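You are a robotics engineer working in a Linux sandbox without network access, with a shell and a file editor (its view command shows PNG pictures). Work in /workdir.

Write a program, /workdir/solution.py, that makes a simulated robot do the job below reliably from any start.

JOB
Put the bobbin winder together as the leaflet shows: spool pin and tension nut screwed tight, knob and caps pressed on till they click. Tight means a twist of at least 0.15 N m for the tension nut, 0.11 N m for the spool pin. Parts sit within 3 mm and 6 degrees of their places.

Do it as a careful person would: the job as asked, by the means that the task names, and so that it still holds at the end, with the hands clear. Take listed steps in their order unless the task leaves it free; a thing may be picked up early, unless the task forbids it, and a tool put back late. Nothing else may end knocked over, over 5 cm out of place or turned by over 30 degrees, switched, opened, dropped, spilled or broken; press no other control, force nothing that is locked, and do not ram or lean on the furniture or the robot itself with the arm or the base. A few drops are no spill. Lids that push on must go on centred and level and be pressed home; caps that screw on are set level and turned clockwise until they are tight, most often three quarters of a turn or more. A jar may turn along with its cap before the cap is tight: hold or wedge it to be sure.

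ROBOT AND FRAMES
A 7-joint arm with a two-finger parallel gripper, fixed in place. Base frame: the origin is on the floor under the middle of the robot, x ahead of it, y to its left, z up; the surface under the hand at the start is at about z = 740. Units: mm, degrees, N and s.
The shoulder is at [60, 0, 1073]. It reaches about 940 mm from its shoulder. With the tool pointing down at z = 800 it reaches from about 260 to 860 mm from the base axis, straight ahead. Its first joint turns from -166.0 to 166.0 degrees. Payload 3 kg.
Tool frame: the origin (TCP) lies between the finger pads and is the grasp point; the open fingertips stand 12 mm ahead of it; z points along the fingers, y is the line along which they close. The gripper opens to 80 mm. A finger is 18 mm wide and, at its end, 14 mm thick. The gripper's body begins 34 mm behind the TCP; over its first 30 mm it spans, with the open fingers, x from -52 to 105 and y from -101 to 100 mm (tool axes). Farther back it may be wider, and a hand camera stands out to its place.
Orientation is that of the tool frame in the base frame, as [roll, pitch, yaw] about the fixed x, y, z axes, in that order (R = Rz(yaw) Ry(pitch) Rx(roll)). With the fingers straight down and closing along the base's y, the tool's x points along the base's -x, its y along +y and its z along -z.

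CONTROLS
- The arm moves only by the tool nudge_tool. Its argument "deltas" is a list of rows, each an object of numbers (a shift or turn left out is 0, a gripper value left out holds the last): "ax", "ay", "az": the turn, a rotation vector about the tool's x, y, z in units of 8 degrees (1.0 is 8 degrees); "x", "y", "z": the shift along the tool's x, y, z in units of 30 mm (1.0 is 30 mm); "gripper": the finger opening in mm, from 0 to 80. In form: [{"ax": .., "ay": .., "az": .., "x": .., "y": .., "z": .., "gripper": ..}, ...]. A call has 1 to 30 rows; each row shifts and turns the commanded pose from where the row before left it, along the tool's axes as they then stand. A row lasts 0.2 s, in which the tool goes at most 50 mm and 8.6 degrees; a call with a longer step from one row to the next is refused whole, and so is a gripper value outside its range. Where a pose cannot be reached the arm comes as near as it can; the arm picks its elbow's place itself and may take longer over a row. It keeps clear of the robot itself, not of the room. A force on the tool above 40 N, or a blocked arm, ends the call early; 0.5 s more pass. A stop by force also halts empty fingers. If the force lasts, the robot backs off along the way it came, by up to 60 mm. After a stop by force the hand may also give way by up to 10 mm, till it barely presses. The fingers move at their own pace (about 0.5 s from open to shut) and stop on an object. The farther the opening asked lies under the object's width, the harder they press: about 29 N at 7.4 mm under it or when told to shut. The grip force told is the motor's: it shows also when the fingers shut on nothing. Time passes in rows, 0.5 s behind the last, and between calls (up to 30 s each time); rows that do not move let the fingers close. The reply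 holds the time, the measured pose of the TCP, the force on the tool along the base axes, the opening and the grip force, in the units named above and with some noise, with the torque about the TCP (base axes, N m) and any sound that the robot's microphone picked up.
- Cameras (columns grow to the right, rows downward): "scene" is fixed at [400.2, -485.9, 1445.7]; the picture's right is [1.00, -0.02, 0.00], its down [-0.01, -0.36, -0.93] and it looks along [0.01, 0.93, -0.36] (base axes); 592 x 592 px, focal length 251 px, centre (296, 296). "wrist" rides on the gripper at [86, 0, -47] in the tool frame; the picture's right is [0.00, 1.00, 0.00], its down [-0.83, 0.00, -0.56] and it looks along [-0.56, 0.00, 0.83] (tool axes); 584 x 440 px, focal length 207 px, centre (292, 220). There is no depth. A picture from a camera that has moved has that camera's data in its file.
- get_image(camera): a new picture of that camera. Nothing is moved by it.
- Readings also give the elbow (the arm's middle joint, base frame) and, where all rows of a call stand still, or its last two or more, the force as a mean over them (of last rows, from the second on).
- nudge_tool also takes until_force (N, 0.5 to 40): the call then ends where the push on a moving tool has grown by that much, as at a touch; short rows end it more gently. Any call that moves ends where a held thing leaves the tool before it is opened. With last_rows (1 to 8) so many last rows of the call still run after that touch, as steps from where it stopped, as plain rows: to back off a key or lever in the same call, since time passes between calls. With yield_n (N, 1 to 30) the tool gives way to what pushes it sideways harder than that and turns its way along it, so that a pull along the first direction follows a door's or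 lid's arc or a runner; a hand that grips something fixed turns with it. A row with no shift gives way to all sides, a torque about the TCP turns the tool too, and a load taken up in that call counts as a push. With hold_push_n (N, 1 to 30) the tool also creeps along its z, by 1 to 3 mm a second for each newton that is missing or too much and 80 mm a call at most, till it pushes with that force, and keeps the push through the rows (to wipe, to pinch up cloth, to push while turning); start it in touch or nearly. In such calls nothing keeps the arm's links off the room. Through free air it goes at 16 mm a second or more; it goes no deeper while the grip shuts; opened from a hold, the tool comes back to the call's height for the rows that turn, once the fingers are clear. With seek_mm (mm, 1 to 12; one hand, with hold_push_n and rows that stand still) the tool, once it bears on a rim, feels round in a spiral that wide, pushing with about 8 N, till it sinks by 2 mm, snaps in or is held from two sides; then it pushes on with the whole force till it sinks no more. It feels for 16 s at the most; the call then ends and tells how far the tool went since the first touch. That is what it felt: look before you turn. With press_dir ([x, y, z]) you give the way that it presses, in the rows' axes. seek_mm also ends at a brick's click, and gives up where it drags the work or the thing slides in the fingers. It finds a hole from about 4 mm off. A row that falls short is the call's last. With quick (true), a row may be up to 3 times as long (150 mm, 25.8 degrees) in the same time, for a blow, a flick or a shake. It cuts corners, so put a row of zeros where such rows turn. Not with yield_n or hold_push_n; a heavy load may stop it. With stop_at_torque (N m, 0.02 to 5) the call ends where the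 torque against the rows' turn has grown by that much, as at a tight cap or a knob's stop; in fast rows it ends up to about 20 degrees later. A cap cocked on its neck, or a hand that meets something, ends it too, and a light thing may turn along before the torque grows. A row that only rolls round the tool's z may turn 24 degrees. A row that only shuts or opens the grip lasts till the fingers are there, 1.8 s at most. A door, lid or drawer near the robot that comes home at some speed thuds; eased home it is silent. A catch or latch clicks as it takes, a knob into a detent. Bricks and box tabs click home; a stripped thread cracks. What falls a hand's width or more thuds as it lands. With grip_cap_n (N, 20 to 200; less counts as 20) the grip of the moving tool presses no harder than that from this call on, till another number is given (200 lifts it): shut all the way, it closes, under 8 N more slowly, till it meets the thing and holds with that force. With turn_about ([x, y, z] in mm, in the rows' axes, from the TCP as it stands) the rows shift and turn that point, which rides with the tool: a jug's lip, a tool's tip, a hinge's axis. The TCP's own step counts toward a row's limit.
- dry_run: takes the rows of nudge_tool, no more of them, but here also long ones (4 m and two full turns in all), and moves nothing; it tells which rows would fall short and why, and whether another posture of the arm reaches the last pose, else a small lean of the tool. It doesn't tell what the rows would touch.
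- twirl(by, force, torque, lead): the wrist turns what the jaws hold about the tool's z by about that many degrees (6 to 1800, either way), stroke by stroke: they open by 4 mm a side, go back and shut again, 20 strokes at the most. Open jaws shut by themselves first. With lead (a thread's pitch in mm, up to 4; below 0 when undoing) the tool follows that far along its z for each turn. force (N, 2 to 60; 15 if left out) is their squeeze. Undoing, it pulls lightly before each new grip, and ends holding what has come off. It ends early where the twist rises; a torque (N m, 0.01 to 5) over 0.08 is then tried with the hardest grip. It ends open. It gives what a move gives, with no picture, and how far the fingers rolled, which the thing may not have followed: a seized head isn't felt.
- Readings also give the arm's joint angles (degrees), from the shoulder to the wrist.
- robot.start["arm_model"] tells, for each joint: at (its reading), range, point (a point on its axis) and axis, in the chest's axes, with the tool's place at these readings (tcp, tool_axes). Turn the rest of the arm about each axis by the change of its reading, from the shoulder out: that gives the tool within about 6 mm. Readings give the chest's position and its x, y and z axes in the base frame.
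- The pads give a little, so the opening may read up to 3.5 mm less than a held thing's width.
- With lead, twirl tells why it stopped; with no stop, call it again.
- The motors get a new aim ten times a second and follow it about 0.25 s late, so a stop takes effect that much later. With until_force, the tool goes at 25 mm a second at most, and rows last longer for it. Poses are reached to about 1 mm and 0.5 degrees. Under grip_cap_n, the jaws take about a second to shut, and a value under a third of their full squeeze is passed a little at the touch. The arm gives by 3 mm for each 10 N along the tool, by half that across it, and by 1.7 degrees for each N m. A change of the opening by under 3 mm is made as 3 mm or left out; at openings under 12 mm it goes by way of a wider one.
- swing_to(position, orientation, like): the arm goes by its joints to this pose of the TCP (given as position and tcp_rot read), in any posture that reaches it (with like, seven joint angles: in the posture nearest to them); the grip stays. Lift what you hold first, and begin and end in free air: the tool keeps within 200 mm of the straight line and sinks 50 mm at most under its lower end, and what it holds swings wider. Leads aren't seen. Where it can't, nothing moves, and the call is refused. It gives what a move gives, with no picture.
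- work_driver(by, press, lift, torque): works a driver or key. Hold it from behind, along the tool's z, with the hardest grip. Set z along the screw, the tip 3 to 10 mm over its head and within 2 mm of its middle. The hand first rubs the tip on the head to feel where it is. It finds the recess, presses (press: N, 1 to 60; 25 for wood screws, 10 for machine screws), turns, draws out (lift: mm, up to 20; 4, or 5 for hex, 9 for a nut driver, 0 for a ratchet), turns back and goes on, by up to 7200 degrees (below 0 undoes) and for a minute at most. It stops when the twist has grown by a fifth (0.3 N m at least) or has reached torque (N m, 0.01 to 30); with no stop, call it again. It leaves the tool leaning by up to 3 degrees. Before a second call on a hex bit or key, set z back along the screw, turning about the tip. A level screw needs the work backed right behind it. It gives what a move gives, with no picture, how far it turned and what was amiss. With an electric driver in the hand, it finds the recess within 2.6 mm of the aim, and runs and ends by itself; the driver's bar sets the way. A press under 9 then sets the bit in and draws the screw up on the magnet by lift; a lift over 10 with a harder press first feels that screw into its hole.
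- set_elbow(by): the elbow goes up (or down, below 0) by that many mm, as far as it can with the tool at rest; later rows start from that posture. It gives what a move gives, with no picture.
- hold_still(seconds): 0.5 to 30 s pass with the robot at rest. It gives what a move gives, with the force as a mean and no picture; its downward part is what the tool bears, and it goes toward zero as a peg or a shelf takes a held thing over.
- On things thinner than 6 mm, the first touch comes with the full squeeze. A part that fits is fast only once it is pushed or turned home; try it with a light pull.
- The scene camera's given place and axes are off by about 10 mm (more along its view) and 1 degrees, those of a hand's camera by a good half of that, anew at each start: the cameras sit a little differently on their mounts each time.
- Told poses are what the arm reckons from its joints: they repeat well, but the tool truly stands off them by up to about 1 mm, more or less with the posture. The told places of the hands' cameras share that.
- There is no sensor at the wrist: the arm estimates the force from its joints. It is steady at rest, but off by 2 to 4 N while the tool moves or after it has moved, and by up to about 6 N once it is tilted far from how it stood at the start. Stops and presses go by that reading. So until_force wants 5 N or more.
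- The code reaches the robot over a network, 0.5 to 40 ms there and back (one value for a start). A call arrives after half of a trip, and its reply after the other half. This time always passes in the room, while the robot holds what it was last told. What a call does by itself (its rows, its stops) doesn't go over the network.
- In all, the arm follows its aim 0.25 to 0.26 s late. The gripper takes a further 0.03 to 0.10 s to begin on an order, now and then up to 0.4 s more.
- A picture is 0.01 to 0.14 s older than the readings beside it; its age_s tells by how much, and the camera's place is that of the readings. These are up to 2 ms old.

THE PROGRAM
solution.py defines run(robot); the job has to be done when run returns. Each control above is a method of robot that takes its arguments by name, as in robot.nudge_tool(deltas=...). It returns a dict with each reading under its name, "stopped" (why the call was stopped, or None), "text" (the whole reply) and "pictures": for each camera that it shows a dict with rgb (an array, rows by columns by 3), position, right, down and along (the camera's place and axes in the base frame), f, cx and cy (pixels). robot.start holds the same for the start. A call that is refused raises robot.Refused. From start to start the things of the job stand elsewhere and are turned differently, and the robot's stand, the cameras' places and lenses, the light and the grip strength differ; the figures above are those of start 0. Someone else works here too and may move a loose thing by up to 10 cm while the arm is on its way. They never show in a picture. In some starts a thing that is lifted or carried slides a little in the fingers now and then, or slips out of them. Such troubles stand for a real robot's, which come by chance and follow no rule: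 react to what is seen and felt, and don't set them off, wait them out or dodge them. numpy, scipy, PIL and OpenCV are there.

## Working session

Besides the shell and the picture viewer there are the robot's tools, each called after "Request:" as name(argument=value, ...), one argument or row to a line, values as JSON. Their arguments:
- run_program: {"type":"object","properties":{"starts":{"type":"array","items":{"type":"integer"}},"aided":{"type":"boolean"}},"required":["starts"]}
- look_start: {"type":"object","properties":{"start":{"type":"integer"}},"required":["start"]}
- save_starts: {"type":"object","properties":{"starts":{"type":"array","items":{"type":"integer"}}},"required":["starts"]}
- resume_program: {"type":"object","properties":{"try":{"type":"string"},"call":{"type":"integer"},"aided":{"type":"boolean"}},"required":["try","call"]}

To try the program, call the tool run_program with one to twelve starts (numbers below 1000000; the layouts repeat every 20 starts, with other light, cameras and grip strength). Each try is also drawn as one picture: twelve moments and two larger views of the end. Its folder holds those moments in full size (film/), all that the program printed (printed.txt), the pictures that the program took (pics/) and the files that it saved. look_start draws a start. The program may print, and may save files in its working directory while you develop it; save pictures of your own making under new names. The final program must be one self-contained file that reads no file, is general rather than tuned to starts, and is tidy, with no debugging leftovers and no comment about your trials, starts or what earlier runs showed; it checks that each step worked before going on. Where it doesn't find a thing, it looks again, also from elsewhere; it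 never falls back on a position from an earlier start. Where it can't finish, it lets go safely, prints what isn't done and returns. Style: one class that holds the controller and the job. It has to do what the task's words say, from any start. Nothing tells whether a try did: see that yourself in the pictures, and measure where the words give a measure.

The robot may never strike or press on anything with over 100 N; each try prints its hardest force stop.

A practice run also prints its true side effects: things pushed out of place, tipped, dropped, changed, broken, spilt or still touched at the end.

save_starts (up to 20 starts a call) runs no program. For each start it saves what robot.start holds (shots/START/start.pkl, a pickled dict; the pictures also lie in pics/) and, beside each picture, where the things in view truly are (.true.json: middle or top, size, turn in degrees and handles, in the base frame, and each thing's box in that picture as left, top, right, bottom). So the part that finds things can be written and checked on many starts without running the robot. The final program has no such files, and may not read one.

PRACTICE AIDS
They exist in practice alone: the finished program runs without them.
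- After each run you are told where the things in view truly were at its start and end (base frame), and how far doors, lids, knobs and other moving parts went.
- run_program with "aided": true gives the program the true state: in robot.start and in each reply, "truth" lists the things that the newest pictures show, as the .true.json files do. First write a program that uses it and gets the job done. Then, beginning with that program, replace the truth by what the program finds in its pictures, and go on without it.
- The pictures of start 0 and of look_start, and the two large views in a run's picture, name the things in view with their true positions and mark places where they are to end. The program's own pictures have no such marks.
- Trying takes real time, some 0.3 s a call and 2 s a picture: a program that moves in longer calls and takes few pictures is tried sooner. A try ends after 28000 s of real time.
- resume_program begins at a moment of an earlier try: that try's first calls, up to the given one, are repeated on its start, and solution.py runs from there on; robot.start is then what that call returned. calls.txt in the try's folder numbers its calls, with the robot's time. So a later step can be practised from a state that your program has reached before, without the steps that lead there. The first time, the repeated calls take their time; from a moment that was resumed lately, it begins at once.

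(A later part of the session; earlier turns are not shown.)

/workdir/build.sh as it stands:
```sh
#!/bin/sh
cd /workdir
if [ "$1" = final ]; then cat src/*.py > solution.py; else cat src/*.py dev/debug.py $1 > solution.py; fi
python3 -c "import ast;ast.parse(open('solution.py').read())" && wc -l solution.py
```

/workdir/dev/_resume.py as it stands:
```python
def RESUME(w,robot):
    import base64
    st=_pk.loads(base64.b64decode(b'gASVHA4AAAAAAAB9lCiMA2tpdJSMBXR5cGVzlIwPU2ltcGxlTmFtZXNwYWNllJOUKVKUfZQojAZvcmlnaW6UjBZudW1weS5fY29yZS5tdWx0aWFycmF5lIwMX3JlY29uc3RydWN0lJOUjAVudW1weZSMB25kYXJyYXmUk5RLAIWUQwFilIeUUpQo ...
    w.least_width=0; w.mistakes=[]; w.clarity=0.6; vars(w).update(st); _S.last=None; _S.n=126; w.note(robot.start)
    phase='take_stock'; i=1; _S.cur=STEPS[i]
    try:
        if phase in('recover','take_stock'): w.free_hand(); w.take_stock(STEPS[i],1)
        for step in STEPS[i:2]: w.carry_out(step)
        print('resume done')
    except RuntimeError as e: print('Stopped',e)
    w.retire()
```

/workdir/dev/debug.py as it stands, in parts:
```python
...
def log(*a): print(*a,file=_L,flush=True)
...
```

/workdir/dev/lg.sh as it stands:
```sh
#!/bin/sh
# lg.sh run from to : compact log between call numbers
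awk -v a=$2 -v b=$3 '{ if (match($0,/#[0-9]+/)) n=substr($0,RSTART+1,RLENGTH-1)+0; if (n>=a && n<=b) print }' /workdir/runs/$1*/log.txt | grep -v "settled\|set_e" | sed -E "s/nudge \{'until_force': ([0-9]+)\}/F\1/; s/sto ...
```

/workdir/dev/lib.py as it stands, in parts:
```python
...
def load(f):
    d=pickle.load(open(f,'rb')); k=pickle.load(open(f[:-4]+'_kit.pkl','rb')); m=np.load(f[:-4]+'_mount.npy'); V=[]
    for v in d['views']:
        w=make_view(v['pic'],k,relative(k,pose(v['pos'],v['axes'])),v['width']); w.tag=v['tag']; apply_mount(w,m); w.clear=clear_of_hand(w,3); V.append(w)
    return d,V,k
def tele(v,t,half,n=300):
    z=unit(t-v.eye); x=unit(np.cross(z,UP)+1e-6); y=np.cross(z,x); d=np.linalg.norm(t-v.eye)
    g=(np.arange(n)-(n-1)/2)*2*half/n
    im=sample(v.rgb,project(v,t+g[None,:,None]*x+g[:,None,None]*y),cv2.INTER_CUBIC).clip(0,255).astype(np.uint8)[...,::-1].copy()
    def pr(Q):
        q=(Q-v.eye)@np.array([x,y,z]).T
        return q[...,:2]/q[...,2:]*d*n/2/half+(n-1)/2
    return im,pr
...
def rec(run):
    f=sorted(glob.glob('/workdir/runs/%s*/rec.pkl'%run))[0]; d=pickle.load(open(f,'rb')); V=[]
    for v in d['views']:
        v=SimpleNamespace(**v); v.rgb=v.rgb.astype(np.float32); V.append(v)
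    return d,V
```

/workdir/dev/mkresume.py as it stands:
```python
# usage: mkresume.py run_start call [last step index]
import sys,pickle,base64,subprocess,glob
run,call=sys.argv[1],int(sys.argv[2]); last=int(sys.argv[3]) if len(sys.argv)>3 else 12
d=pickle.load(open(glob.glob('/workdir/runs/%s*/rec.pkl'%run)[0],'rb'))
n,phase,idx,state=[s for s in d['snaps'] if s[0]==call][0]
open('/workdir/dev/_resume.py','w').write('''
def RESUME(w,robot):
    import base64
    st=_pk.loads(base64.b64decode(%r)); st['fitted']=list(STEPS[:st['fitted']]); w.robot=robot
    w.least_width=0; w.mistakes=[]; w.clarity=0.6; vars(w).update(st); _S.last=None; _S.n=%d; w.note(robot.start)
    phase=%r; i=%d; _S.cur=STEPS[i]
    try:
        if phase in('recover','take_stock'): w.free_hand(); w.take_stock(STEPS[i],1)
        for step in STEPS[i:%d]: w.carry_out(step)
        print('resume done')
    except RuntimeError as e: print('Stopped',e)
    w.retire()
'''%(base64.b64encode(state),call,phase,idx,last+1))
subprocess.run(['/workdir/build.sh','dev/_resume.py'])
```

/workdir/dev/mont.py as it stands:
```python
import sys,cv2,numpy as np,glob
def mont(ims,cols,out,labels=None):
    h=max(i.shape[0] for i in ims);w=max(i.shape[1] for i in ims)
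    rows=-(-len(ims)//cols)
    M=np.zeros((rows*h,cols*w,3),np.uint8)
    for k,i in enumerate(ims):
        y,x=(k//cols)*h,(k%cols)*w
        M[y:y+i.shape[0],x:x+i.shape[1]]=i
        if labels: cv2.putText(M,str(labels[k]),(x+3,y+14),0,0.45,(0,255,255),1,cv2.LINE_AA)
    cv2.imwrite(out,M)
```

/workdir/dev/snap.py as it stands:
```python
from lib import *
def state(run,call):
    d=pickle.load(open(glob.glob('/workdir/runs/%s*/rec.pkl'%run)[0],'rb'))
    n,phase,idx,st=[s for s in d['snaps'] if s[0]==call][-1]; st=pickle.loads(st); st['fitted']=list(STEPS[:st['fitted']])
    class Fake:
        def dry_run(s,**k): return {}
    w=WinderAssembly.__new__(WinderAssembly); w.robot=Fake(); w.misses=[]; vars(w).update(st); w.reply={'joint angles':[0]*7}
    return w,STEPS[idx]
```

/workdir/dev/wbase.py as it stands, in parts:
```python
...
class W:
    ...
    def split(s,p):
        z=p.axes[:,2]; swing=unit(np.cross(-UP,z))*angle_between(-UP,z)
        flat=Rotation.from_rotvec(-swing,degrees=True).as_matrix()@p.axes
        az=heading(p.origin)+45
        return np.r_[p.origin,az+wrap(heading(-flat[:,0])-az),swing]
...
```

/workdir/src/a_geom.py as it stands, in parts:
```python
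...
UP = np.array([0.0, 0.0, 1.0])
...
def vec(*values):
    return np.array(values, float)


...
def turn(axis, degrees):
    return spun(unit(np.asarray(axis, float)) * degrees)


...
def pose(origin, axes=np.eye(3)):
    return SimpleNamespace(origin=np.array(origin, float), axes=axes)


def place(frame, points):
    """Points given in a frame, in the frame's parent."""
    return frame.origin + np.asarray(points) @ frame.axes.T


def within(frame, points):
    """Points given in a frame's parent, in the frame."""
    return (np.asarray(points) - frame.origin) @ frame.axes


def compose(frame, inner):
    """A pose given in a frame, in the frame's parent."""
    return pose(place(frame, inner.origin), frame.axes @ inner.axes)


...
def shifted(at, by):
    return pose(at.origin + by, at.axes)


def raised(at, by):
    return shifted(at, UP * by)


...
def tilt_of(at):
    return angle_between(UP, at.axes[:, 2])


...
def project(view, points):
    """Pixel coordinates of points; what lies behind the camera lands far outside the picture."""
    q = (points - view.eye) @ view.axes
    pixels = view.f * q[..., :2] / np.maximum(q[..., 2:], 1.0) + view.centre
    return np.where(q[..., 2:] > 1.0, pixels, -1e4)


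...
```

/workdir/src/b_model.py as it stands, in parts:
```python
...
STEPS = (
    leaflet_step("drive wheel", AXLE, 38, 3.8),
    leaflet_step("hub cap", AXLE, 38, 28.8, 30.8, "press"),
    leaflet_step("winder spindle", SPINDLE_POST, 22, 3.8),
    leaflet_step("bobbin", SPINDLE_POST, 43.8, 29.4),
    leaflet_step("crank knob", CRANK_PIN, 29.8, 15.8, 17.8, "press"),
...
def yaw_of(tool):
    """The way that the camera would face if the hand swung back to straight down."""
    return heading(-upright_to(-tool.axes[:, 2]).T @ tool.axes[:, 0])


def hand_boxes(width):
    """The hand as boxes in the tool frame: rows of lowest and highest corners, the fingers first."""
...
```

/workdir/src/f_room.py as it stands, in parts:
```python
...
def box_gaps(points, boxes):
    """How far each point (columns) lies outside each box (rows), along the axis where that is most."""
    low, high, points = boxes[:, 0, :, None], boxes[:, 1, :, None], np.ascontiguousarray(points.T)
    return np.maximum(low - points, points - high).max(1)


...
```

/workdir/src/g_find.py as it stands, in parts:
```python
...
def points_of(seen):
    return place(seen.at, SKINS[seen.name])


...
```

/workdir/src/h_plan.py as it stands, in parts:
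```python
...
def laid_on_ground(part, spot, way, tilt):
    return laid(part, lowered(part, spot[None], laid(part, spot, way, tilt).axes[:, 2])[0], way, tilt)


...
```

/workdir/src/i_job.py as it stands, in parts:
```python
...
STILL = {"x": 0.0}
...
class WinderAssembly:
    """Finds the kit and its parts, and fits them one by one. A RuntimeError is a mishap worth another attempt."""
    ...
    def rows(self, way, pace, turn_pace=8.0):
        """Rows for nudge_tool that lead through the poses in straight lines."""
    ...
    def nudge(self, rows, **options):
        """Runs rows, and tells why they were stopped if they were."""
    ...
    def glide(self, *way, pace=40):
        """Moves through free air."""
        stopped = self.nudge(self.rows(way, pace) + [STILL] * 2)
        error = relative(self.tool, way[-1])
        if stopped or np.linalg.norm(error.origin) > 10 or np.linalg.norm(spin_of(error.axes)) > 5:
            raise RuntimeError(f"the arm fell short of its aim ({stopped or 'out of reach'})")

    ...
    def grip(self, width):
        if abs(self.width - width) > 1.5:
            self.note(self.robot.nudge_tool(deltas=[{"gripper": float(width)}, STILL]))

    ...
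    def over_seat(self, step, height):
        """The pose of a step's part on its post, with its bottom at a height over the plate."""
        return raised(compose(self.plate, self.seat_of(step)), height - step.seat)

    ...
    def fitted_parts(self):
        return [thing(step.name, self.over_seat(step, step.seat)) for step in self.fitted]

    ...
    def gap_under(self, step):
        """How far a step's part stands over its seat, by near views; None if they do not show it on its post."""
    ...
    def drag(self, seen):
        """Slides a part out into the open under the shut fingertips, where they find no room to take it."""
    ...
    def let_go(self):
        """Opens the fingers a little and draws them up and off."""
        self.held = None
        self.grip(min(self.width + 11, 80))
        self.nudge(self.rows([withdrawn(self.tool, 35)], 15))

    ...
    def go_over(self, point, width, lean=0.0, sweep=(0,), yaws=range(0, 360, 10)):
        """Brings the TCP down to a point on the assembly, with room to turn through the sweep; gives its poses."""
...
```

```bash
cd /workdir; cat > dev/_x.py <<'E'
from lib import *
for f in sorted(glob.glob('/workdir/runs/02[01]_*/rec.pkl')):
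    d=pickle.load(open(f,'rb')); k=d['kit']; out=[]
    for name in('hub cap','crank knob','spool cap'):
        seq=[]
        for v in d['views']:
            T={t['name']:t for t in v['truth'] or []}
            if name in T and 'winder base' in T:
                t=T[name]; z=round(t['centre'][2],1)
                if z>795 and not v['held']:
                    cur=(z,t['tilt'])
                    if not seq or seq[-1]!=cur: seq.append(cur)
        out.append(seq[-3:])
    print(f[14:26],*out)
print(t)
E
python3 dev/_x.py
```

```text
020_start100 [(806.0, 0), (804.0, 0)] [(802.0, 0), (801.0, 0)] [(843.0, 0)]
020_start101 [(806.0, 0), (804.0, 0)] [(802.0, 0), (801.0, 0)] [(843.0, 0)]
020_start102 [(806.0, 0), (804.0, 0)] [(802.0, 0), (801.0, 0)] [(843.0, 0)]
020_start103 [(806.0, 0), (804.0, 0)] [(802.0, 0), (801.0, 0)] [(843.0, 0)]
020_start105 [(806.0, 0), (804.0, 0)] [(802.0, 0), (801.0, 0)] [(843.0, 0)]
020_start106 [(806.0, 0)] [(802.0, 0), (801.0, 0)] [(843.0, 0)]
020_start110 [(806.0, 0), (804.0, 0)] [(802.0, 0), (801.0, 0)] [(843.0, 0)]
020_start111 [(806.0, 0), (804.0, 0)] [(802.0, 0), (801.0, 0)] [(843.0, 0)]
020_start112 [(806.0, 0), (804.0, 0)] [(802.0, 0), (801.0, 0)] []
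020_start113 [(806.0, 0), (804.0, 0)] [(802.0, 0), (801.0, 0)] []
020_start118 [(806.0, 0), (804.0, 0)] [] []
020_start119 [(806.0, 0), (804.0, 0)] [(802.0, 0), (801.0, 0)] [(843.0, 0)]
021_start124 [(806.0, 0), (804.0, 0)] [(802.0, 0), (801.0, 0)] []
021_start126 [(806.0, 0), (804.0, 0)] [(802.0, 0), (801.0, 0)] [(843.0, 0), (842.0, 0)]
021_start127 [(806.0, 0), (804.0, 0)] [] []
021_start128 [(806.0, 0), (804.0, 0)] [(800.0, 0), (802.0, 0), (801.0, 0)] [(843.0, 0), (842.0, 0)]
021_start129 [(806.0, 0), (804.0, 0)] [(802.0, 0), (801.0, 0)] [(843.0, 0), (842.0, 0)]
021_start132 [(806.0, 0), (804.0, 0)] [(802.0, 0), (801.0, 0)] [(843.0, 0), (842.0, 0)]
021_start133 [(806.0, 0), (804.0, 0), (804.0, 1)] [(802.0, 0), (801.0, 0)] []
021_start134 [] [] []
021_start135 [(806.0, 0), (804.0, 0)] [] []
021_start136 [] [] []
021_start137 [(806.0, 0), (804.0, 0)] [] []
021_start138 [(806.0, 0), (804.0, 0)] [(802.0, 0), (801.0, 0)] []
{'name': 'spool cap', 'centre': [252.0, 671.0, 752.0], 'size': [24.0, 24.0, 14.0], 'yaw': -30.0, 'tilt': 33, 'foot_top_z': [739.0, 766.0]}
```

```bash
cd /workdir; grep -n "^==" runs/023_start200/log.txt | head -6; dev/lg.sh 023_start200 97 134 170;  dev/lg.sh 023_start203 170 194 170; sed -n 141,150p runs/023_start200/calls.txt
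```

```text
3:== put_on drive wheel #41 t57 real 170
25:== align drive wheel #82 t131 real 286
35:== put_on hub cap #99 t154 real 316
55:== press hub cap #133 t195 real 393
63:== put_on winder spindle #149 t224 real 454
86:== put_on bobbin #193 t281 real 562
== put_on hub cap #99 
 measured (([ 117.85, -122.45, -7.98]), tilt 0.0 head 88 q 0.80, moved, ([-0.09, 0.47, -0.04]))
 direct cost 0.68 (0s)
 grasp hub cap [ 117.85 -122.45 6.02] yaw 88 lean 0 in part [ 0. 0. 14.] open 34 room [ 2.02 6.12 20.08]
 #108 nudge g34 [ 118.12 -122.74 41.33] F [-1.0, 0.0, -1.1] w 34.1 
 #112 F7 [ 117.56 -122.74 9.63] F [0.6, -1.0, -1.2] w 34.1 
 #113 F6 [ 118.41 -122.59 5.63] F [0.7, 0.8, -0.5] w 34.1 
 #114 nudge g0 [ 118.41 -122.59 5.63] F [0.7, 0.8, -0.5] w 20.9 
 plate [-0.09 0.33 0.06] 0.14 crank -1.2 q 0.77 (0s)
 held [-0.15 -0. 13.61] fit [-0.68 -0.01 14.42] tilt 0.2 q 0.88 
 #123 F7 [60.33 0.4 74.23] F [0.6, 1.6, -0.9] w 20.9 
 #124 F7 [60.4 0.33 64.43] F [-0.1, 0.8, 1.8] w 20.9 stop12 
 #125 F7 [60.26 0.47 64.43] F [1.6, -0.2, 1.1] w 20.9 
 bottom at 30.8
 #126 nudge g32 [60.33 0.4 62.43] F [0.0, -1.4, -1.2] w 31.9 
 #128 nudge g80 [60.4 0.18 97.93] F [1.4, 0.4, -2.3] w 80.1 
 plate [-0.08 0.29 -0.07] 0.23 crank -1.3 q 0.77 (0s)
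 gap 1.06 q [0.79, 0.79]
== press hub cap #133 
 #173 F7 [ 180.1 -157.95 10.41] F [-0.1, 1.5, 1.4] w 34.2 
 #174 F6 [ 180.1 -157.95 6.21] F [0.0, 1.8, 0.7] w 34.2 
 #175 nudge g0 [ 180.03 -157.88 5.81] F [-0.3, 0.2, 0.1] w 20.2 
 plate [ 0.22 -0.21 0.54] -0.20 crank 0.3 q 0.78 (0s)
 held [ 0. -0. 13.78] fit [-0.39 -0.02 14.31] tilt 0.2 q 0.93 
 #184 F7 [60.66 -0.28 74.91] F [-0.4, 0.8, 0.5] w 20.2 
 #185 F7 [60.45 -0.07 64.81] F [-0.8, 1.4, 1.3] w 20.2 
 bottom at 31.0
 #186 nudge g31 [60.31 -0.07 64.81] F [-0.9, 1.0, 2.0] w 31.2 
 #188 nudge g80 [60.67 -0. 99.61] F [0.0, 1.1, -0.8] w 80.0 
 plate [ 0.45 -0.46 0.7 ] -0.11 crank 0.1 q 0.75 (0s)
 gap 1.37 q [0.8, 0.81]
== press hub cap #193 
141 207.3 s nudge_tool
142 208.4 s nudge_tool
143 211.8 s nudge_tool
144 212.9 s nudge_tool
145 216.4 s nudge_tool
146 217.6 s nudge_tool
147 221.1 s nudge_tool
148 222.3 s nudge_tool
149 223.6 s nudge_tool
150 224.9 s nudge_tool
```

```bash
cd /workdir; python3 dev/mkresume.py 023_start200 149 1 >/dev/null; cat > dev/_exp.py <<'E'

def _truth(w,tag):
    o=w.robot.get_image(camera='wrist'); log(tag,[(t['name'],t['centre'],t['tilt'],t['yaw']) for t in o['truth'] if t['name'] in('hub cap','drive wheel')],'z %.1f'%w.tool.origin[2],w.reply['contact_force'])
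def _exp(w,step):
    step=STEPS[1]
    w.gap_under(step); _truth(w,'before')
    tool=w.go_over(place(w.over_seat(step,step.rest),UP*14),34)[0]
    w.grip(0); _truth(w,'gripped')
    for f in (5,):
        w.nudge(w.rows([raised(w.tool,6)],0.3),until_force=f); _truth(w,'pulled')
    w.glide(tool,pace=2); _truth(w,'back')
    w.nudge([STILL]*5,hold_push_n=20); _truth(w,'pushed')
    w.nudge(w.rows([compose(w.tool,pose((0,0,0),turn(UP,20)))],5,3),hold_push_n=20); _truth(w,'twisted')
    w.let_go(); w.gap_under(step); _truth(w,'after')
    raise RuntimeError('end')
WinderAssembly.carry_out=_exp
E
sed -i 's/for step in STEPS\[i:2\]/for step in STEPS[i:i+1]/' dev/_resume.py; ./build.sh "dev/_resume.py dev/_exp.py"
```

```text
1838 solution.py
```

Request:
resume_program(
  try="023_start200",
  call=149,
  aided=true,
)

```text
start 200: the program ran to its end; ended at 266 s after 40 calls; force stops 1, the hardest at 41 N; side effects: none; picture: runs/024_start200/film.png
truly, at the start (base frame, mm): drive wheel middle [544.0, 269.0, 761.0], turned -45.0 degrees; winder spindle middle [417.0, 184.0, 768.0], turned -45.0 degrees; steel bobbin middle [265.0, 295.0, 753.0], turned 166.0 degrees; tension disc middle [396.0, 445.0, 760.0], turned -45.0 degrees; tension disc middle [435.0, 407.0, 760.0], turned -45.0 degrees; tension spring middle [240.0, 429.0, 755.0], turned -136.0 degrees; spool felt middle [477.0, 363.0, 760.0], turned -45.0 degrees; orange spool middle [165.0, 306.0, 755.0], turned -47.0 degrees; hub cap middle [347.0, 173.0, 747.0], turned -78.0 degrees; crank knob middle [463.0, 230.0, 764.0], turned 135.0 degrees; tension nut middle [255.0, 478.0, 755.0], turned -111.0 degrees; spool pin middle [207.0, 399.0, 756.0], turned -138.0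 degrees; spool cap middle [152.0, 518.0, 747.0], turned 56.0 degrees; green bobbin middle [1.0, 543.0, 745.0], turned 135.0 degrees; yellow bobbin middle [46.0, 588.0, 745.0], turned 135.0 degrees; blue bobbin middle [-42.0, 587.0, 745.0], turned 135.0 degrees
truly, at the end (base frame, mm): drive wheel middle [393.0, 301.0, 785.0], turned -46.0 degrees; winder spindle middle [417.0, 184.0, 768.0], turned -45.0 degrees; steel bobbin middle [265.0, 295.0, 753.0], turned 166.0 degrees; tension disc middle [396.0, 446.0, 760.0], turned -45.0 degrees; tension disc middle [435.0, 407.0, 760.0], turned -45.0 degrees; tension spring middle [241.0, 429.0, 755.0], turned -136.0 degrees; spool felt middle [478.0, 363.0, 760.0], turned -45.0 degrees; orange spool middle [165.0, 306.0, 755.0], turned -47.0 degrees; hub cap middle [393.0, 301.0, 806.0], turned -45.0 degrees; crank knob middle [463.0, 230.0, 764.0], turned 135.0 degrees; tension nut middle [255.0, 478.0, 755.0], turned -111.0 degrees; spool pin middle [207.0, 399.0, 756.0], turned -138.0 degrees; spool cap middle [152.0, 518.0, 747.0], turned 56.0 degrees; winder base middle [350.0, 343.0, 789.0], turned -45.0 degrees; work board middle [439.0, 431.0, 749.0], turned -45.0 degrees; winder leaflet middle [526.0, 519.0, 881.0], turned -45.0 degrees
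Stopped end
```

```bash
cd /workdir; cut -c1-220 $(ls -d runs/*/ | tail -1)log.txt | grep -v settled
```

```text
    #150 t225 nudge  g80 [ 60.12   0.04 104.43] F [-0.8, -0.3, -0.6] Tz -0.19 w 79.9  
  plate [0.   0.56 0.04] 0.27 crank -1.7 q 0.76 (0s)
  gap 1.29 q [0.84, 0.84]
before [('drive wheel', [393.0, 301.0, 785.0], 0, -46.0), ('hub cap', [393.0, 301.0, 806.0], 0, -27.0)] z 78.0 [-0.6, 2.7, -0.9]
    #159 t232 nudge  g34 [ 89.55 -25.25  78.13] F [-0.7, 2.6, -0.9] Tz -0.19 w 34.1  
    #166 t243 nudge {'until_force': 7}  [59.9  -0.17 64.73] F [0.7, 0.7, 1.0] Tz -0.01 w 34.1  
    #168 t246 nudge  g0 [59.83  1.03 65.03] F [-1.4, 0.1, -0.7] Tz -0.08 w 20.9  
gripped [('drive wheel', [393.0, 301.0, 785.0], 0, -46.0), ('hub cap', [393.0, 301.0, 806.0], 0, -26.0)] z 65.0 [-1.4, 0.1, -0.7]
    #170 t248 nudge {'until_force': 5}  [59.9   0.82 65.03] F [-0.9, -1.0, -1.2] Tz -0.11 w 20.9 stopped in row 9: F 
pulled [('drive wheel', [393.0, 301.0, 785.0], 0, -46.0), ('hub cap', [393.0, 301.0, 806.0], 0, -26.0)] z 65.0 [-0.9, -1.0, -1.2]
back [('drive wheel', [393.0, 301.0, 785.0], 0, -46.0), ('hub cap', [393.0, 301.0, 806.0], 0, -26.0)] z 65.0 [-2.7, 2.2, -2.0]
    #174 t251 nudge {'hold_push_n': 20}  [59.9   0.82 64.63] F [-8.7, -4.6, 19.6] Tz 0.01 w 20.9  
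pushed [('drive wheel', [393.0, 301.0, 785.0], 0, -46.0), ('hub cap', [393.0, 301.0, 806.0], 0, -26.0)] z 64.6 [-8.7, -4.6, 19.6]
    #176 t253 nudge {'hold_push_n': 20}  [60.04  0.96 64.63] F [-5.1, -5.6, 19.8] Tz -0.08 w 20.9  
twisted [('drive wheel', [393.0, 301.0, 785.0], 0, -46.0), ('hub cap', [393.0, 301.0, 806.0], 0, -45.0)] z 64.6 [-5.1, -5.6, 19.8]
    #178 t255 nudge  g32 [60.04  0.96 64.63] F [1.8, -0.4, -1.3] Tz -0.26 w 31.9  
    #180 t257 nudge  g80 [60.04  0.82 91.23] F [0.2, -0.5, -3.3] Tz -0.26 w 79.6  
  plate [0.14 0.48 0.15] 0.05 crank -1.3 q 0.76 (0s)
  gap 1.24 q [0.8, 0.8]
after [('drive wheel', [393.0, 301.0, 785.0], 0, -46.0), ('hub cap', [393.0, 301.0, 806.0], 0, -45.0)] z 78.1 [1.3, 0.1, -1.4]
end #189 t266
```

```bash
cd /workdir; dev/lg.sh 023_start211 0 9999 330 | awk '/== put_on tension disc/{p=1} /== put_on tension spring/{p=0} p' | grep -v "^ #.*nudge g" | cut -c1-330; grep -n "^survey" runs/023_start211/log.txt | head -1 | cut -c1-400
```

```text
== put_on tension disc #331 
 measured (([-40.1 , 105.14, 10.06]), tilt 0.0 head -57 q 0.57, moved, ([ 0.05, -0.11, -0.4 ]))
 direct cost 1.60 (0s)
 grasp tension disc [-40.1 105.14 22.06] yaw 73 lean 0 in part [-0. 0. 12.] open 38 room [ 0.06 6.02 17.56]
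 #349 F7 [-40.32 104.81 25.52] F [-0.4, 0.1, 0.0] w 37.7 
 #350 F6 [-39.82 105.02 21.42] F [0.0, -2.0, 4.2] w 37.5 
 #359 nudge [-56.99 -22.11 112.32] F [0.1, 0.7, -0.6] w 0.0 stopped in row 7: the held thing left the tool 
!! #359 insert (the tension disc has slipped in the fingers)
 bottom at 80.3
== take_stock tension disc #362 
 plate [-0.16 0.29 -0.19] -0.04 crank -0.6 q 0.71 (1s)
 kit [349.83 484.88 748.78] -44.973988171636876
 plate [-0.05 -0.1 0.06] 0.04 crank -0.3 q 0.60 (1s)
 gap None q [0.12, 0.15]
survey #398 felt 76,104 0.87; spool -201,114 t4 0.72; nut -137,23 t6 0.75; cap 50,-112 t31 0.72; pin -162,-56 t98 0.60; disc -67,-45 t1 0.85; disc 16,105 t1 0.68; spring -150,117 t9 0.43
== put_on tension disc #398 
 measured (([-67.39, -44.81, 20.18]), tilt 0.0 head -105 q 0.54, moved, ([ 0.03, -0.05, -0.28]))
 direct cost inf (0s)
 drag tension disc [-67.39 -44.81 21.93]
 #414 F6 [-68.58 -47. 37.92] F [1.1, -0.1, 2.7] w 0.0 
 #415 nudge {hold_push_n: 7} [ -69.61 -142.18 6.52] F [9.4, 8.9, 7.6] w 0.0 
 dragged to [ -67.39 -144.81 21.93]
 measured None
!! #426 measure (the tension disc is not where it was)
== take_stock tension disc #427 
 plate [ 0.02 -1.41 -0.37] 0.03 crank -0.4 q 0.68 (1s)
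 kit [348.85 483.87 748.78] -44.973988171636876
 plate [-0.19 -0.14 -0.1 ] 0.08 crank -0.2 q 0.56 (1s)
 gap None q [0.11, 0.17]
survey #457 felt 76,104 0.85; spool -201,114 t4 0.71; nut -137,23 t2 0.73; cap 51,-111 t32 0.89; pin -163,-57 t97 0.63; disc 15,105 t4 0.73; disc 25,2 t4 0.51; spring -147,118 t27 0.41
== put_on tension disc #457 
 measured (([ 15.14, 104.75, 10.03]), tilt 0.0 head -100 q 0.64, moved, ([ 0.14, -0.12, -0.51]))
 direct cost 2.74 (0s)
 grasp tension disc [ 15.14 104.75 22.03] yaw 100 lean 0 in part [-0. 0. 12.] open 38 room [0.03 6.04 4.48]
 #472 F7 [ 15.69 104.91 25.62] F [-0.2, 1.3, 0.7] w 38.5 
 #473 F6 [ 14.98 105.2 21.62] F [-1.0, 1.4, 1.0] w 38.5 stop13 
 #474 F6 [ 15.05 104.98 21.62] F [-0.3, 1.6, 0.0] w 38.5 stop5 
 plate [ 0.05 -0.22 0.26] 0.09 crank -0.2 q 0.48 (1s)
 held [ 0.29 0. 12. ] fit [-0.77 0.21 11.24] tilt 0.2 q 0.63 
 #484 F7 [-40.45 -25.38 96.62] F [-0.1, 0.4, -0.5] w 24.4 
 #488 F7 [-40.38 -24.75 67.32] F [0.1, 0.2, -1.0] w 24.4 
 #489 F7 [-40.38 -24.75 55.62] F [-0.5, 0.4, 0.3] w 24.4 stop14 
 #490 F7 [-40.38 -25.45 55.62] F [-0.3, 1.0, 2.4] w 24.4 
 bottom at 23.6
 plate [-0.29 -0.26 0.25] 0.08 crank -1.2 q 0.42 (2s)
 gap 1.03 q [0.7, 0.73]
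== put_on tension disc #501 
 measured (([25.2 , 2.12, 43.82]), tilt 7.4 head -68 q 0.63, moved, ([ 0.51, 0.01, -0.95]))
 measured (([25.29, 1.66, 45.06]), tilt 2.1 head 10 q 0.57, moved, ([ 0.07, -0.24, 1.25]))
 direct cost 1.05 (0s)
 grasp tension disc [25.73 1.74 57.05] yaw -180 lean 2 in part [ 0. -0. 12.] open 38 room [23.64 6. 21.35]
 #520 F7 [26.1 1.81 61.32] F [0.3, 1.5, 0.9] w 37.7 
 #521 F6 [25.11 1.39 54.72] F [-0.3, 1.0, 0.3] w 37.7 
 plate [-0.28 -0.54 0.44] 0.05 crank -1.2 q 0.51 (1s)
 held [ 0.61 -0. 12. ] fit [ 0.03 0.13 10.99] tilt 2.1 q 0.18 
 #531 F7 [-40.66 -24.75 97.22] F [-1.4, 1.4, -0.6] w 22.5 
 #533 F7 [-40.52 -24.75 67.22] F [-0.7, 0.4, -0.7] w 22.5 
 #534 F7 [-40.45 -24.82 65.62] F [-0.6, 0.4, -0.6] w 22.5 stop6 
 #535 F7 [-40.59 -25.24 65.52] F [-0.9, 0.5, 0.1] w 22.5 stop6 
 bottom at 33.5
 plate [-0.28 -0.22 0.1 ] 0.04 crank -1.0 q 0.52 (1s)
 gap -1.62 q [0.44, 0.27]
2:survey #43 wheel 190,86 t1 0.75; felt 76,104 t3 0.69; spool -201,115 t4 0.59; knob -81,102 t84 0.57; spindle 160,-65 t0 0.59; nut -138,23 t2 0.63; cap 264,45 t6 0.49; cap 51,-111 t34 0.69; pin -163,-57 t95 0.51; bobbin 215,-68 t2 0.62; disc -40,105 t0 0.60; disc 15,105 t1 0.59; spring -151,117 t5 0.32
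```

```bash
cd /workdir; dev/lg.sh 023_start208 0 9999 200 | awk '/== put_on spool cap/{p=1} p' | grep -v "^ #.*nudge g\|plate\|kit\|gap None\|direct"; grep -n "^survey" runs/023_start208/log.txt | head -1 | cut -c1-400
```

```text
== put_on spool cap #637 
 measured None
!! #647 measure (the spool cap is not where it was)
== take_stock spool cap #648 
survey #680 cap 17,151 0.26
== put_on spool cap #680 
 measured None
!! #688 measure (the spool cap is not where it was)
== take_stock spool cap #689 
survey #719 cap 81,-2 0.26
== put_on spool cap #719 
 measured (([81.91, 6.76, 47.68]), tilt 90.0 head -89 q 0.24, moved, ([ 1.3 , 1.36, -1.27]))
 measured (([82.94, -8.79, 45.59]), tilt 75.2 head 94 q 0.26, moved, ([ 0.5 , -1.8 , -0.29]))
 move cost inf (7s)
 drag spool cap [82.49 -2.04 47.38]
!! #728 drag (there is no room for the hand)
== take_stock spool cap #729 
survey #760 cap 108,152 0.29
== put_on spool cap #760 
 measured (([107.35, 159.03, 19.94]), tilt 126.1 head -90 q 0.40, moved, ([-0.61, 1.59, -0.71]))
 measured None
!! #772 measure (the spool cap is not where it was)
== take_stock spool cap #773 
survey #803 cap 80,-1 0.23
== put_on spool cap #803 
 measured (([80.09, 20.28, 43.34]), tilt 26.0 head -118 q 0.33, moved, ([-1.18, 18.95, 2.37]))
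 measured (([84.71, -6.96, 47.74]), tilt 90.0 head 92 q 0.21, moved, ([ 5.75, -17.53, -1.89]))
 move cost 4.31 (6s)
 grasp spool cap [84.42 -0.02 50.74] yaw -178 lean 0 in part [-3. 0. 6.95] open 26 room [18.74 3.29 16.39]
 #820 F7 [84.34 0.01 54.71] F [-0.9, 2.0, 0.6] w 26.2 
 #821 F6 [84.41 0.08 51.01] F [-0.1, 1.1, 0.2] w 26.2 
!! #822 take (the fingers have missed the spool cap)
== take_stock spool cap #825 
survey #856 cap 33,18 0.20
== put_on spool cap #856 
 measured (([33.08, 25.54, 47.81]), tilt 93.8 head -86 q 0.26, moved, ([ 1.08, 0.59, -0.52]))
 measured None
!! #865 measure (the spool cap is not where it was)
== take_stock spool cap #866 
survey #897 
== put_on spool cap #897 
!! #897 fetch (the spool cap is not to be seen)
== take_stock spool cap #898 
survey #928 cap 140,152 0.30
== put_on spool cap #928 
 measured None
!! #936 measure (the spool cap is not where it was)
end #938 t1749
2:survey #41 wheel 190,85 t0 0.77; felt 76,104 t2 0.69; spool -215,111 t3 0.59; knob 160,-0 t1 0.70; spindle 162,-85 t1 0.61; nut -159,27 t6 0.65; cap 20,-98 t4 0.65; cap -252,17 t37 0.66; pin -143,-77 t98 0.41; bobbin 74,-101 t2 0.56; disc 15,105 t2 0.59; disc -40,105 t2 0.57; spring -177,89 t2 0.37
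```

```bash
cd /workdir; cat > dev/_x.py <<'E'
from lib import *
d,V=rec('023_start208'); t=vec(-325,37,-1); ims=[]
for v in V:
    if 'survey' in v.tag and 640<v.n<770:
        p=project(v,t); dist=np.linalg.norm(t-v.eye)
        if dist<290 and 0<p[0]<584 and 0<p[1]<440: ims.append(cv2.putText(tele(v,t,60,240)[0],'%d %.0f'%(v.n,dist),(5,15),0,0.5,(0,0,255)))
print(len(ims)); 
d,V=rec('023_start211'); t=vec(10,0,50); im2=[]
for v in V:
    if v.step in('bobbin','crank knob','tension disc') and 'gap_under' in v.tag: im2.append(cv2.putText(tele(v,t,60,240)[0],'%d %s'%(v.n,v.step),(5,15),0,0.5,(0,0,255)))
ims=(ims[:6]+im2[:12]); ims+=[ims[0]*0]*(-len(ims)%6)
cv2.imwrite('v/a.png',np.vstack([np.hstack(ims[i:i+6]) for i in range(0,len(ims),6)]))
E
python3 dev/_x.py; dev/lg.sh 023_start211 0 9999 330 | awk '/== put_on bobbin/{p=1} /== put_on crank/{p=0} p' | grep -v "^ #.*nudge g" | cut -c1-200
```

```text
6
== put_on bobbin #191 
 measured (([214.95, -67.89, 0.06]), tilt 0.0 head 2 q 0.65, moved, ([ 0.04, -0.14, 0.66]))
 direct cost 0.52 (0s)
 grasp bobbin [214.95 -67.89 13.56] yaw 22 lean 0 in part [ 0. -0. 13.5] open 37 room [ 1.56 5.91 25. ]
 #210 F7 [215.79 -67.77 17.62] F [0.6, -1.1, 0.4] w 37.0 
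 #211 F6 [215.01 -68.83 13.62] F [0.4, -1.0, 0.6] w 37.0 
 plate [ 0.16 -0.08 0.16] 0.02 crank -0.8 q 0.71 (0s)
 held [-0.3 0. 13.56] fit [-0.43 0.07 13.47] tilt 0.4 q 0.79 
 #224 F7 [ 3.76 0.56 80.72] F [0.3, -1.2, -0.3] w 23.0 
 #228 F7 [ 2.77 0.28 63.22] F [0.4, 0.1, 1.5] w 23.0 stop20 
 #229 F7 [ 4.32 0.7 63.52] F [-1.5, 0.0, 1.5] w 23.0 stop2 
 #230 F7 [ 2.77 0.42 63.32] F [0.0, -0.9, 4.5] w 23.0 
 bottom at 29.8
 plate [ 0.33 -0.01 0.31] -0.11 crank -1.5 q 0.63 (1s)
 gap 0.28 q [0.75, 0.75]
```

View /workdir/v/a.png

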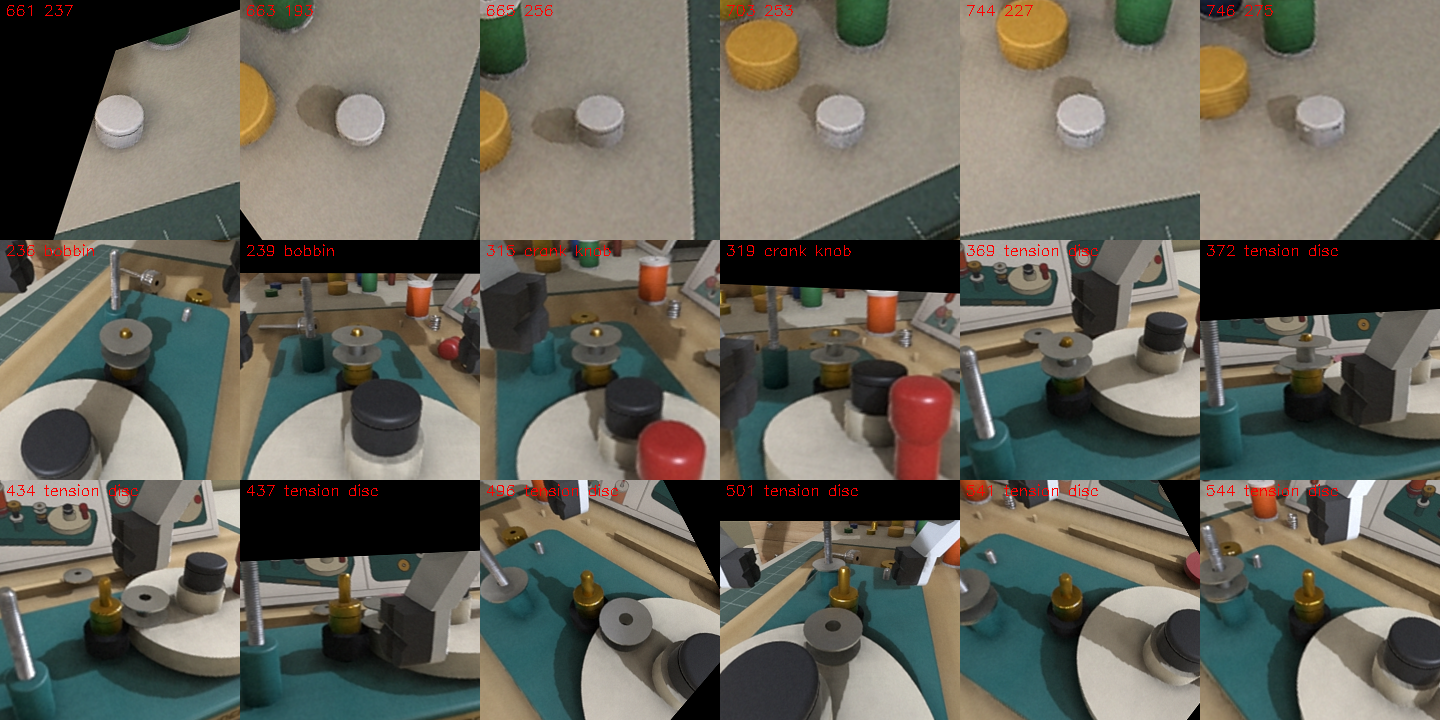

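```bash
cd /workdir; cat > dev/_x.py <<'E'
from snap import *
w,st=state('023_start211',398); seen=[s for s in w.loose if s.name==st.name][0]; seen.at=laid_on_ground(st.part,vec(-67.39,-44.81,21.9),0,0)
def bo(options):
    o=sorted(options,key=lambda o:o[0])[:4]; print([(round(x[0],2),x[2].round(),x[1][0].origin,round(yaw_of(x[1][0])),round(180-tilt_of(x[1][0]))) for x in o])
    t=o[0][1][0]
    for name,P in [(x.name,points_of(x)) for x in w.fitted_parts()]:
        print(name,[round(box_gaps(within(shifted(t,vec(0,-dy,-dz)),P),hand_boxes(0)).min(),1) for dy,dz in((0,0),(10,0),(20,0),(20,20),(30,20),(40,20),(60,20),(60,30),(95,31))])
    raise SystemExit
w.best_of=bo
w.drag(seen)
E
python3 dev/_x.py; cat > dev/_y.py <<'E'
from lib import *
d,V=rec('023_start211'); ims=[]
for v in V:
    if 395<v.n<460:
        t=vec(-25,-40,30); p=project(v,t); dist=np.linalg.norm(t-v.eye)
        if dist<260 and 0<p[0]<584 and 0<p[1]<440: ims.append(cv2.putText(tele(v,t,90,280)[0],'%d %s'%(v.n,v.tag.split('/')[-2]),(5,15),0,0.5,(0,0,255)))
print(len(ims)); ims=ims[:10]; ims+=[ims[0]*0]*(-len(ims)%5)
cv2.imwrite('v/a.png',np.vstack([np.hstack(ims[i:i+5]) for i in range(0,len(ims),5)]))
E
python3 dev/_y.py; grep -n "#41[0-9]\|#42[0-6]" runs/023_start211/log.txt | cut -c1-200; grep -A3 "drag tension disc" runs/023_start211/log.txt | cut -c1-200
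```

```text
[(np.float64(0.47), array([-22.,  12.,   0.]), array([-67.8 , -45.52,  38.48]), -120, 40), (np.float64(0.49), array([-22.,  12.,   0.]), array([-67.97, -45.39,  38.48]), -135, 40), (np.float64(0.54), array([-22.,  12.,   0.]), array([-68.1 , -45.22,  38.48]), -150, 40), (np.float64(0.63), array([-24.,   6.,   0.]), array([-67.8 , -45.52,  38.48]), -120, 40)]
drive wheel [np.float64(42.3), np.float64(44.5), np.float64(47.3), np.float64(51.8), np.float64(58.0), np.float64(64.6), np.float64(77.9), np.float64(83.8), np.float64(105.7)]
hub cap [np.float64(66.9), np.float64(73.6), np.float64(80.2), np.float64(82.0), np.float64(87.6), np.float64(93.1), np.float64(104.3), np.float64(96.6), np.float64(115.3)]
winder spindle [np.float64(34.7), np.float64(41.4), np.float64(47.5), np.float64(54.7), np.float64(61.4), np.float64(68.0), np.float64(81.3), np.float64(82.8), np.float64(101.5)]
bobbin [np.float64(44.6), np.float64(51.2), np.float64(57.6), np.float64(61.7), np.float64(68.3), np.float64(75.0), np.float64(86.1), np.float64(78.4), np.float64(97.2)]
crank knob [np.float64(84.1), np.float64(86.8), np.float64(90.1), np.float64(89.9), np.float64(95.4), np.float64(101.0), np.float64(112.1), np.float64(104.5), np.float64(123.2)]
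14
173:    #414 t612 nudge {'until_force': 6}  [-68.58 -47.    37.92] F [1.1, -0.1, 2.7] Tz -0.15 w 0.0  
174:    #415 t618 nudge {'hold_push_n': 7}  [ -69.61 -142.18    6.52] F [9.4, 8.9, 7.6] Tz -0.08 w 0.0  
176:    #417 t621 nudge  g80 [ -69.26 -146.63   37.72] F [0.9, 1.1, -3.0] Tz -0.18 w 79.9  
178:!! #426 measure RuntimeError('the tension disc is not where it was')
179:!! #426 put_on RuntimeError('the tension disc is not where it was')
  drag tension disc [-67.39 -44.81  21.93]
    #409 t596 nudge  g0 [-67.59 -45.02  69.42] F [-0.2, 0.7, -0.5] Tz 0.14 w 0.0  
    #414 t612 nudge {'until_force': 6}  [-68.58 -47.    37.92] F [1.1, -0.1, 2.7] Tz -0.15 w 0.0  
    #415 t618 nudge {'hold_push_n': 7}  [ -69.61 -142.18    6.52] F [9.4, 8.9, 7.6] Tz -0.08 w 0.0  
```

View /workdir/v/a.png

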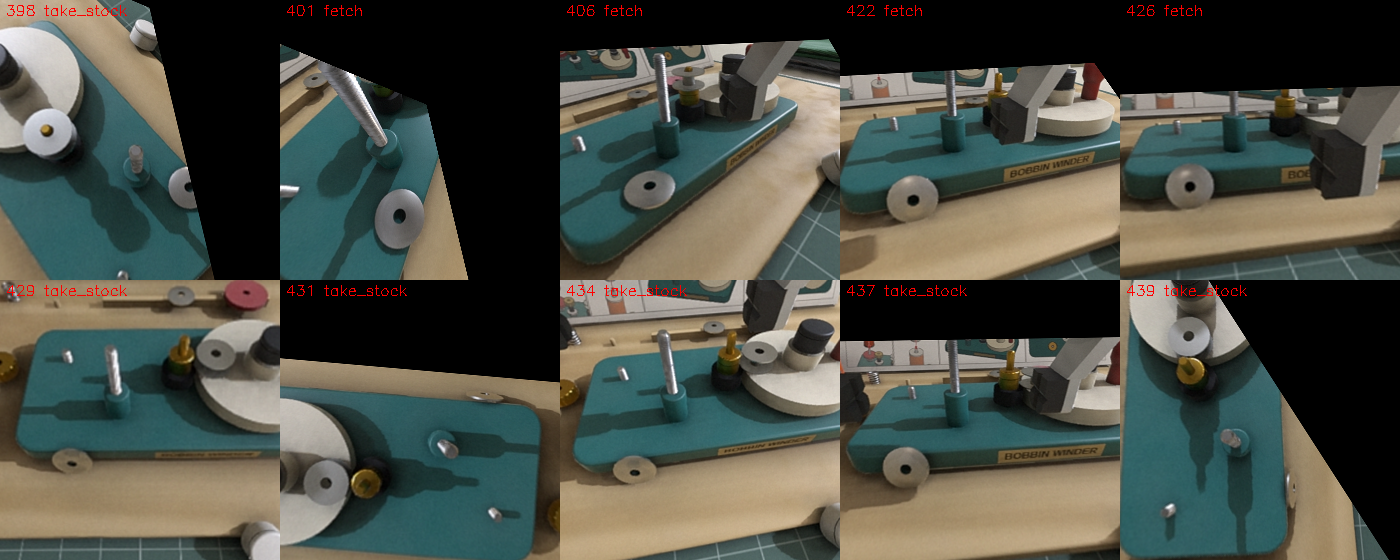

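```bash
cd /workdir; for f in runs/02[03]_*/log.txt; do awk -v r=$(echo $f | cut -c6-17) '/^  grasp/{name=$2" "$3; k++} / g0 /{ match($0,/ t[0-9]+/); t0=substr($0,RSTART+2,RLENGTH-2); match($0,/ w [0-9.]+/); w=substr($0,RSTART+3,RLENGTH-3)} /held thing left/{ match($0,/ t[0-9]+/); t=substr($0,RSTART+2,RLENGTH-2); match($0,/\[[^]]*\]/); p=substr($0,RSTART,RLENGTH); match($0,/in row [0-9]+/); print r, "grasp no",k, name, "w",w, "after",t-t0,"s at",p, substr($0,RSTART,RLENGTH)}' $f; done; echo; for f in runs/02[03]_*/log.txt; do awk -v r=$(echo $f | cut -c15-17) 'BEGIN{printf "%s:",r} /^  grasp/{p=($3=="disc"); if(p){s=$0; gsub(/[][]/," ",s); split(s,a," "); z=a[6]}} p&&/ g0 /{ s=$0; gsub(/[][]/," ",s); split(s,a," "); match($0,/ w [0-9.]+/); printf "  dz %.1f w %s", a[7]-z, substr($0,RSTART+3,RLENGTH-3); p=0; q=1} q&&/held thing left/{printf " SLIP"} /^  held/{q=0} END{print ""}' $f; done
```

```text
020_start106 grasp no 8 tension disc w 24.4 after 4 s at [-108.78   -0.32  117.15] in row 10
020_start110 grasp no 7 tension disc w 23.2 after 2 s at [ 14.21 104.46  39.46] in row 5
020_start110 grasp no 12 spool pin w 4.8 after 2 s at [-178.71   17.75   35.96] in row 5
020_start112 grasp no 4 bobbin [ w 22.8 after 8 s at [-67.83  11.3   99.16] in row 3
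020_start112 grasp no 12 spool pin w 4.5 after 2 s at [-181.86  -39.18   36.06] in row 5
020_start112 grasp no 14 spool felt w 0.0 after 0 s at [ 75.09 103.31  22.86] in row 2
020_start118 grasp no 3 winder spindle w 15.0 after 5 s at [101.95  -3.66 105.02] in row 8
023_start200 grasp no 6 tension disc w 23.1 after 2 s at [ 15.91 105.08  42.43] in row 5
023_start200 grasp no 10 tension nut w 24.6 after 3 s at [-141.13   26.74   76.13] in row 3
023_start200 grasp no 11 tension nut w 25.3 after 3 s at [-155.83   26.81   60.13] in row 3
023_start200 grasp no 14 spool pin w 4.8 after 2 s at [-199.38   31.89   59.53] in row 3
023_start207 grasp no 7 tension disc w 23.8 after 7 s at [-108.44  -11.53  118.69] in row 18
023_start209 grasp no 8 tension disc w 23.1 after 6 s at [-103.13    8.76  117.66] in row 17
023_start211 grasp no 7 tension disc w 23.2 after 9 s at [-56.99 -22.11 112.32] in row 7

100:  dz 0.0 w 24.4  dz 0.0 w 24.4
101:  dz -0.3 w 24.3  dz -0.4 w 24.3
102:  dz -0.9 w 23.2  dz -0.7 w 23.0
103:  dz 0.0 w 24.0  dz 0.2 w 24.4
105:  dz 0.6 w 24.6  dz 0.3 w 24.0
106:  dz 0.0 w 24.2  dz -0.1 w 24.4 SLIP  dz -0.0 w 23.9
110:  dz -0.3 w 24.0  dz -0.2 w 23.2 SLIP  dz -0.3 w 23.2
111:  dz -0.2 w 23.8  dz -0.3 w 23.2
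112:  dz 0.5 w 23.1  dz 0.5 w 23.1
113:  dz 0.3 w 24.4  dz 0.5 w 24.4
118:
119:  dz 0.2 w 24.3  dz 0.1 w 24.2
200:  dz -0.2 w 23.1 SLIP  dz -0.1 w 24.6  dz -0.1 w 24.2
201:  dz 0.2 w 24.4  dz 0.2 w 24.6
202:  dz -0.0 w 23.1  dz 0.2 w 23.0
203:  dz 0.2 w 24.0  dz 0.4 w 24.2
204:  dz 0.2 w 24.4  dz 0.2 w 23.2
205:  dz -0.0 w 23.4  dz -0.1 w 23.4
206:  dz 0.0 w 23.2  dz -0.1 w 24.3
207:  dz 0.5 w 23.8 SLIP  dz 0.5 w 23.5  dz 0.7 w 24.2
208:  dz -0.1 w 23.1  dz -0.0 w 23.1
209:  dz -0.5 w 23.1  dz -0.5 w 23.1 SLIP  dz -0.6 w 24.0
210:  dz -0.2 w 23.0  dz -0.0 w 24.5
211:  dz -0.2 w 23.2 SLIP  dz -0.4 w 24.4  dz -3.1 w 22.5
```

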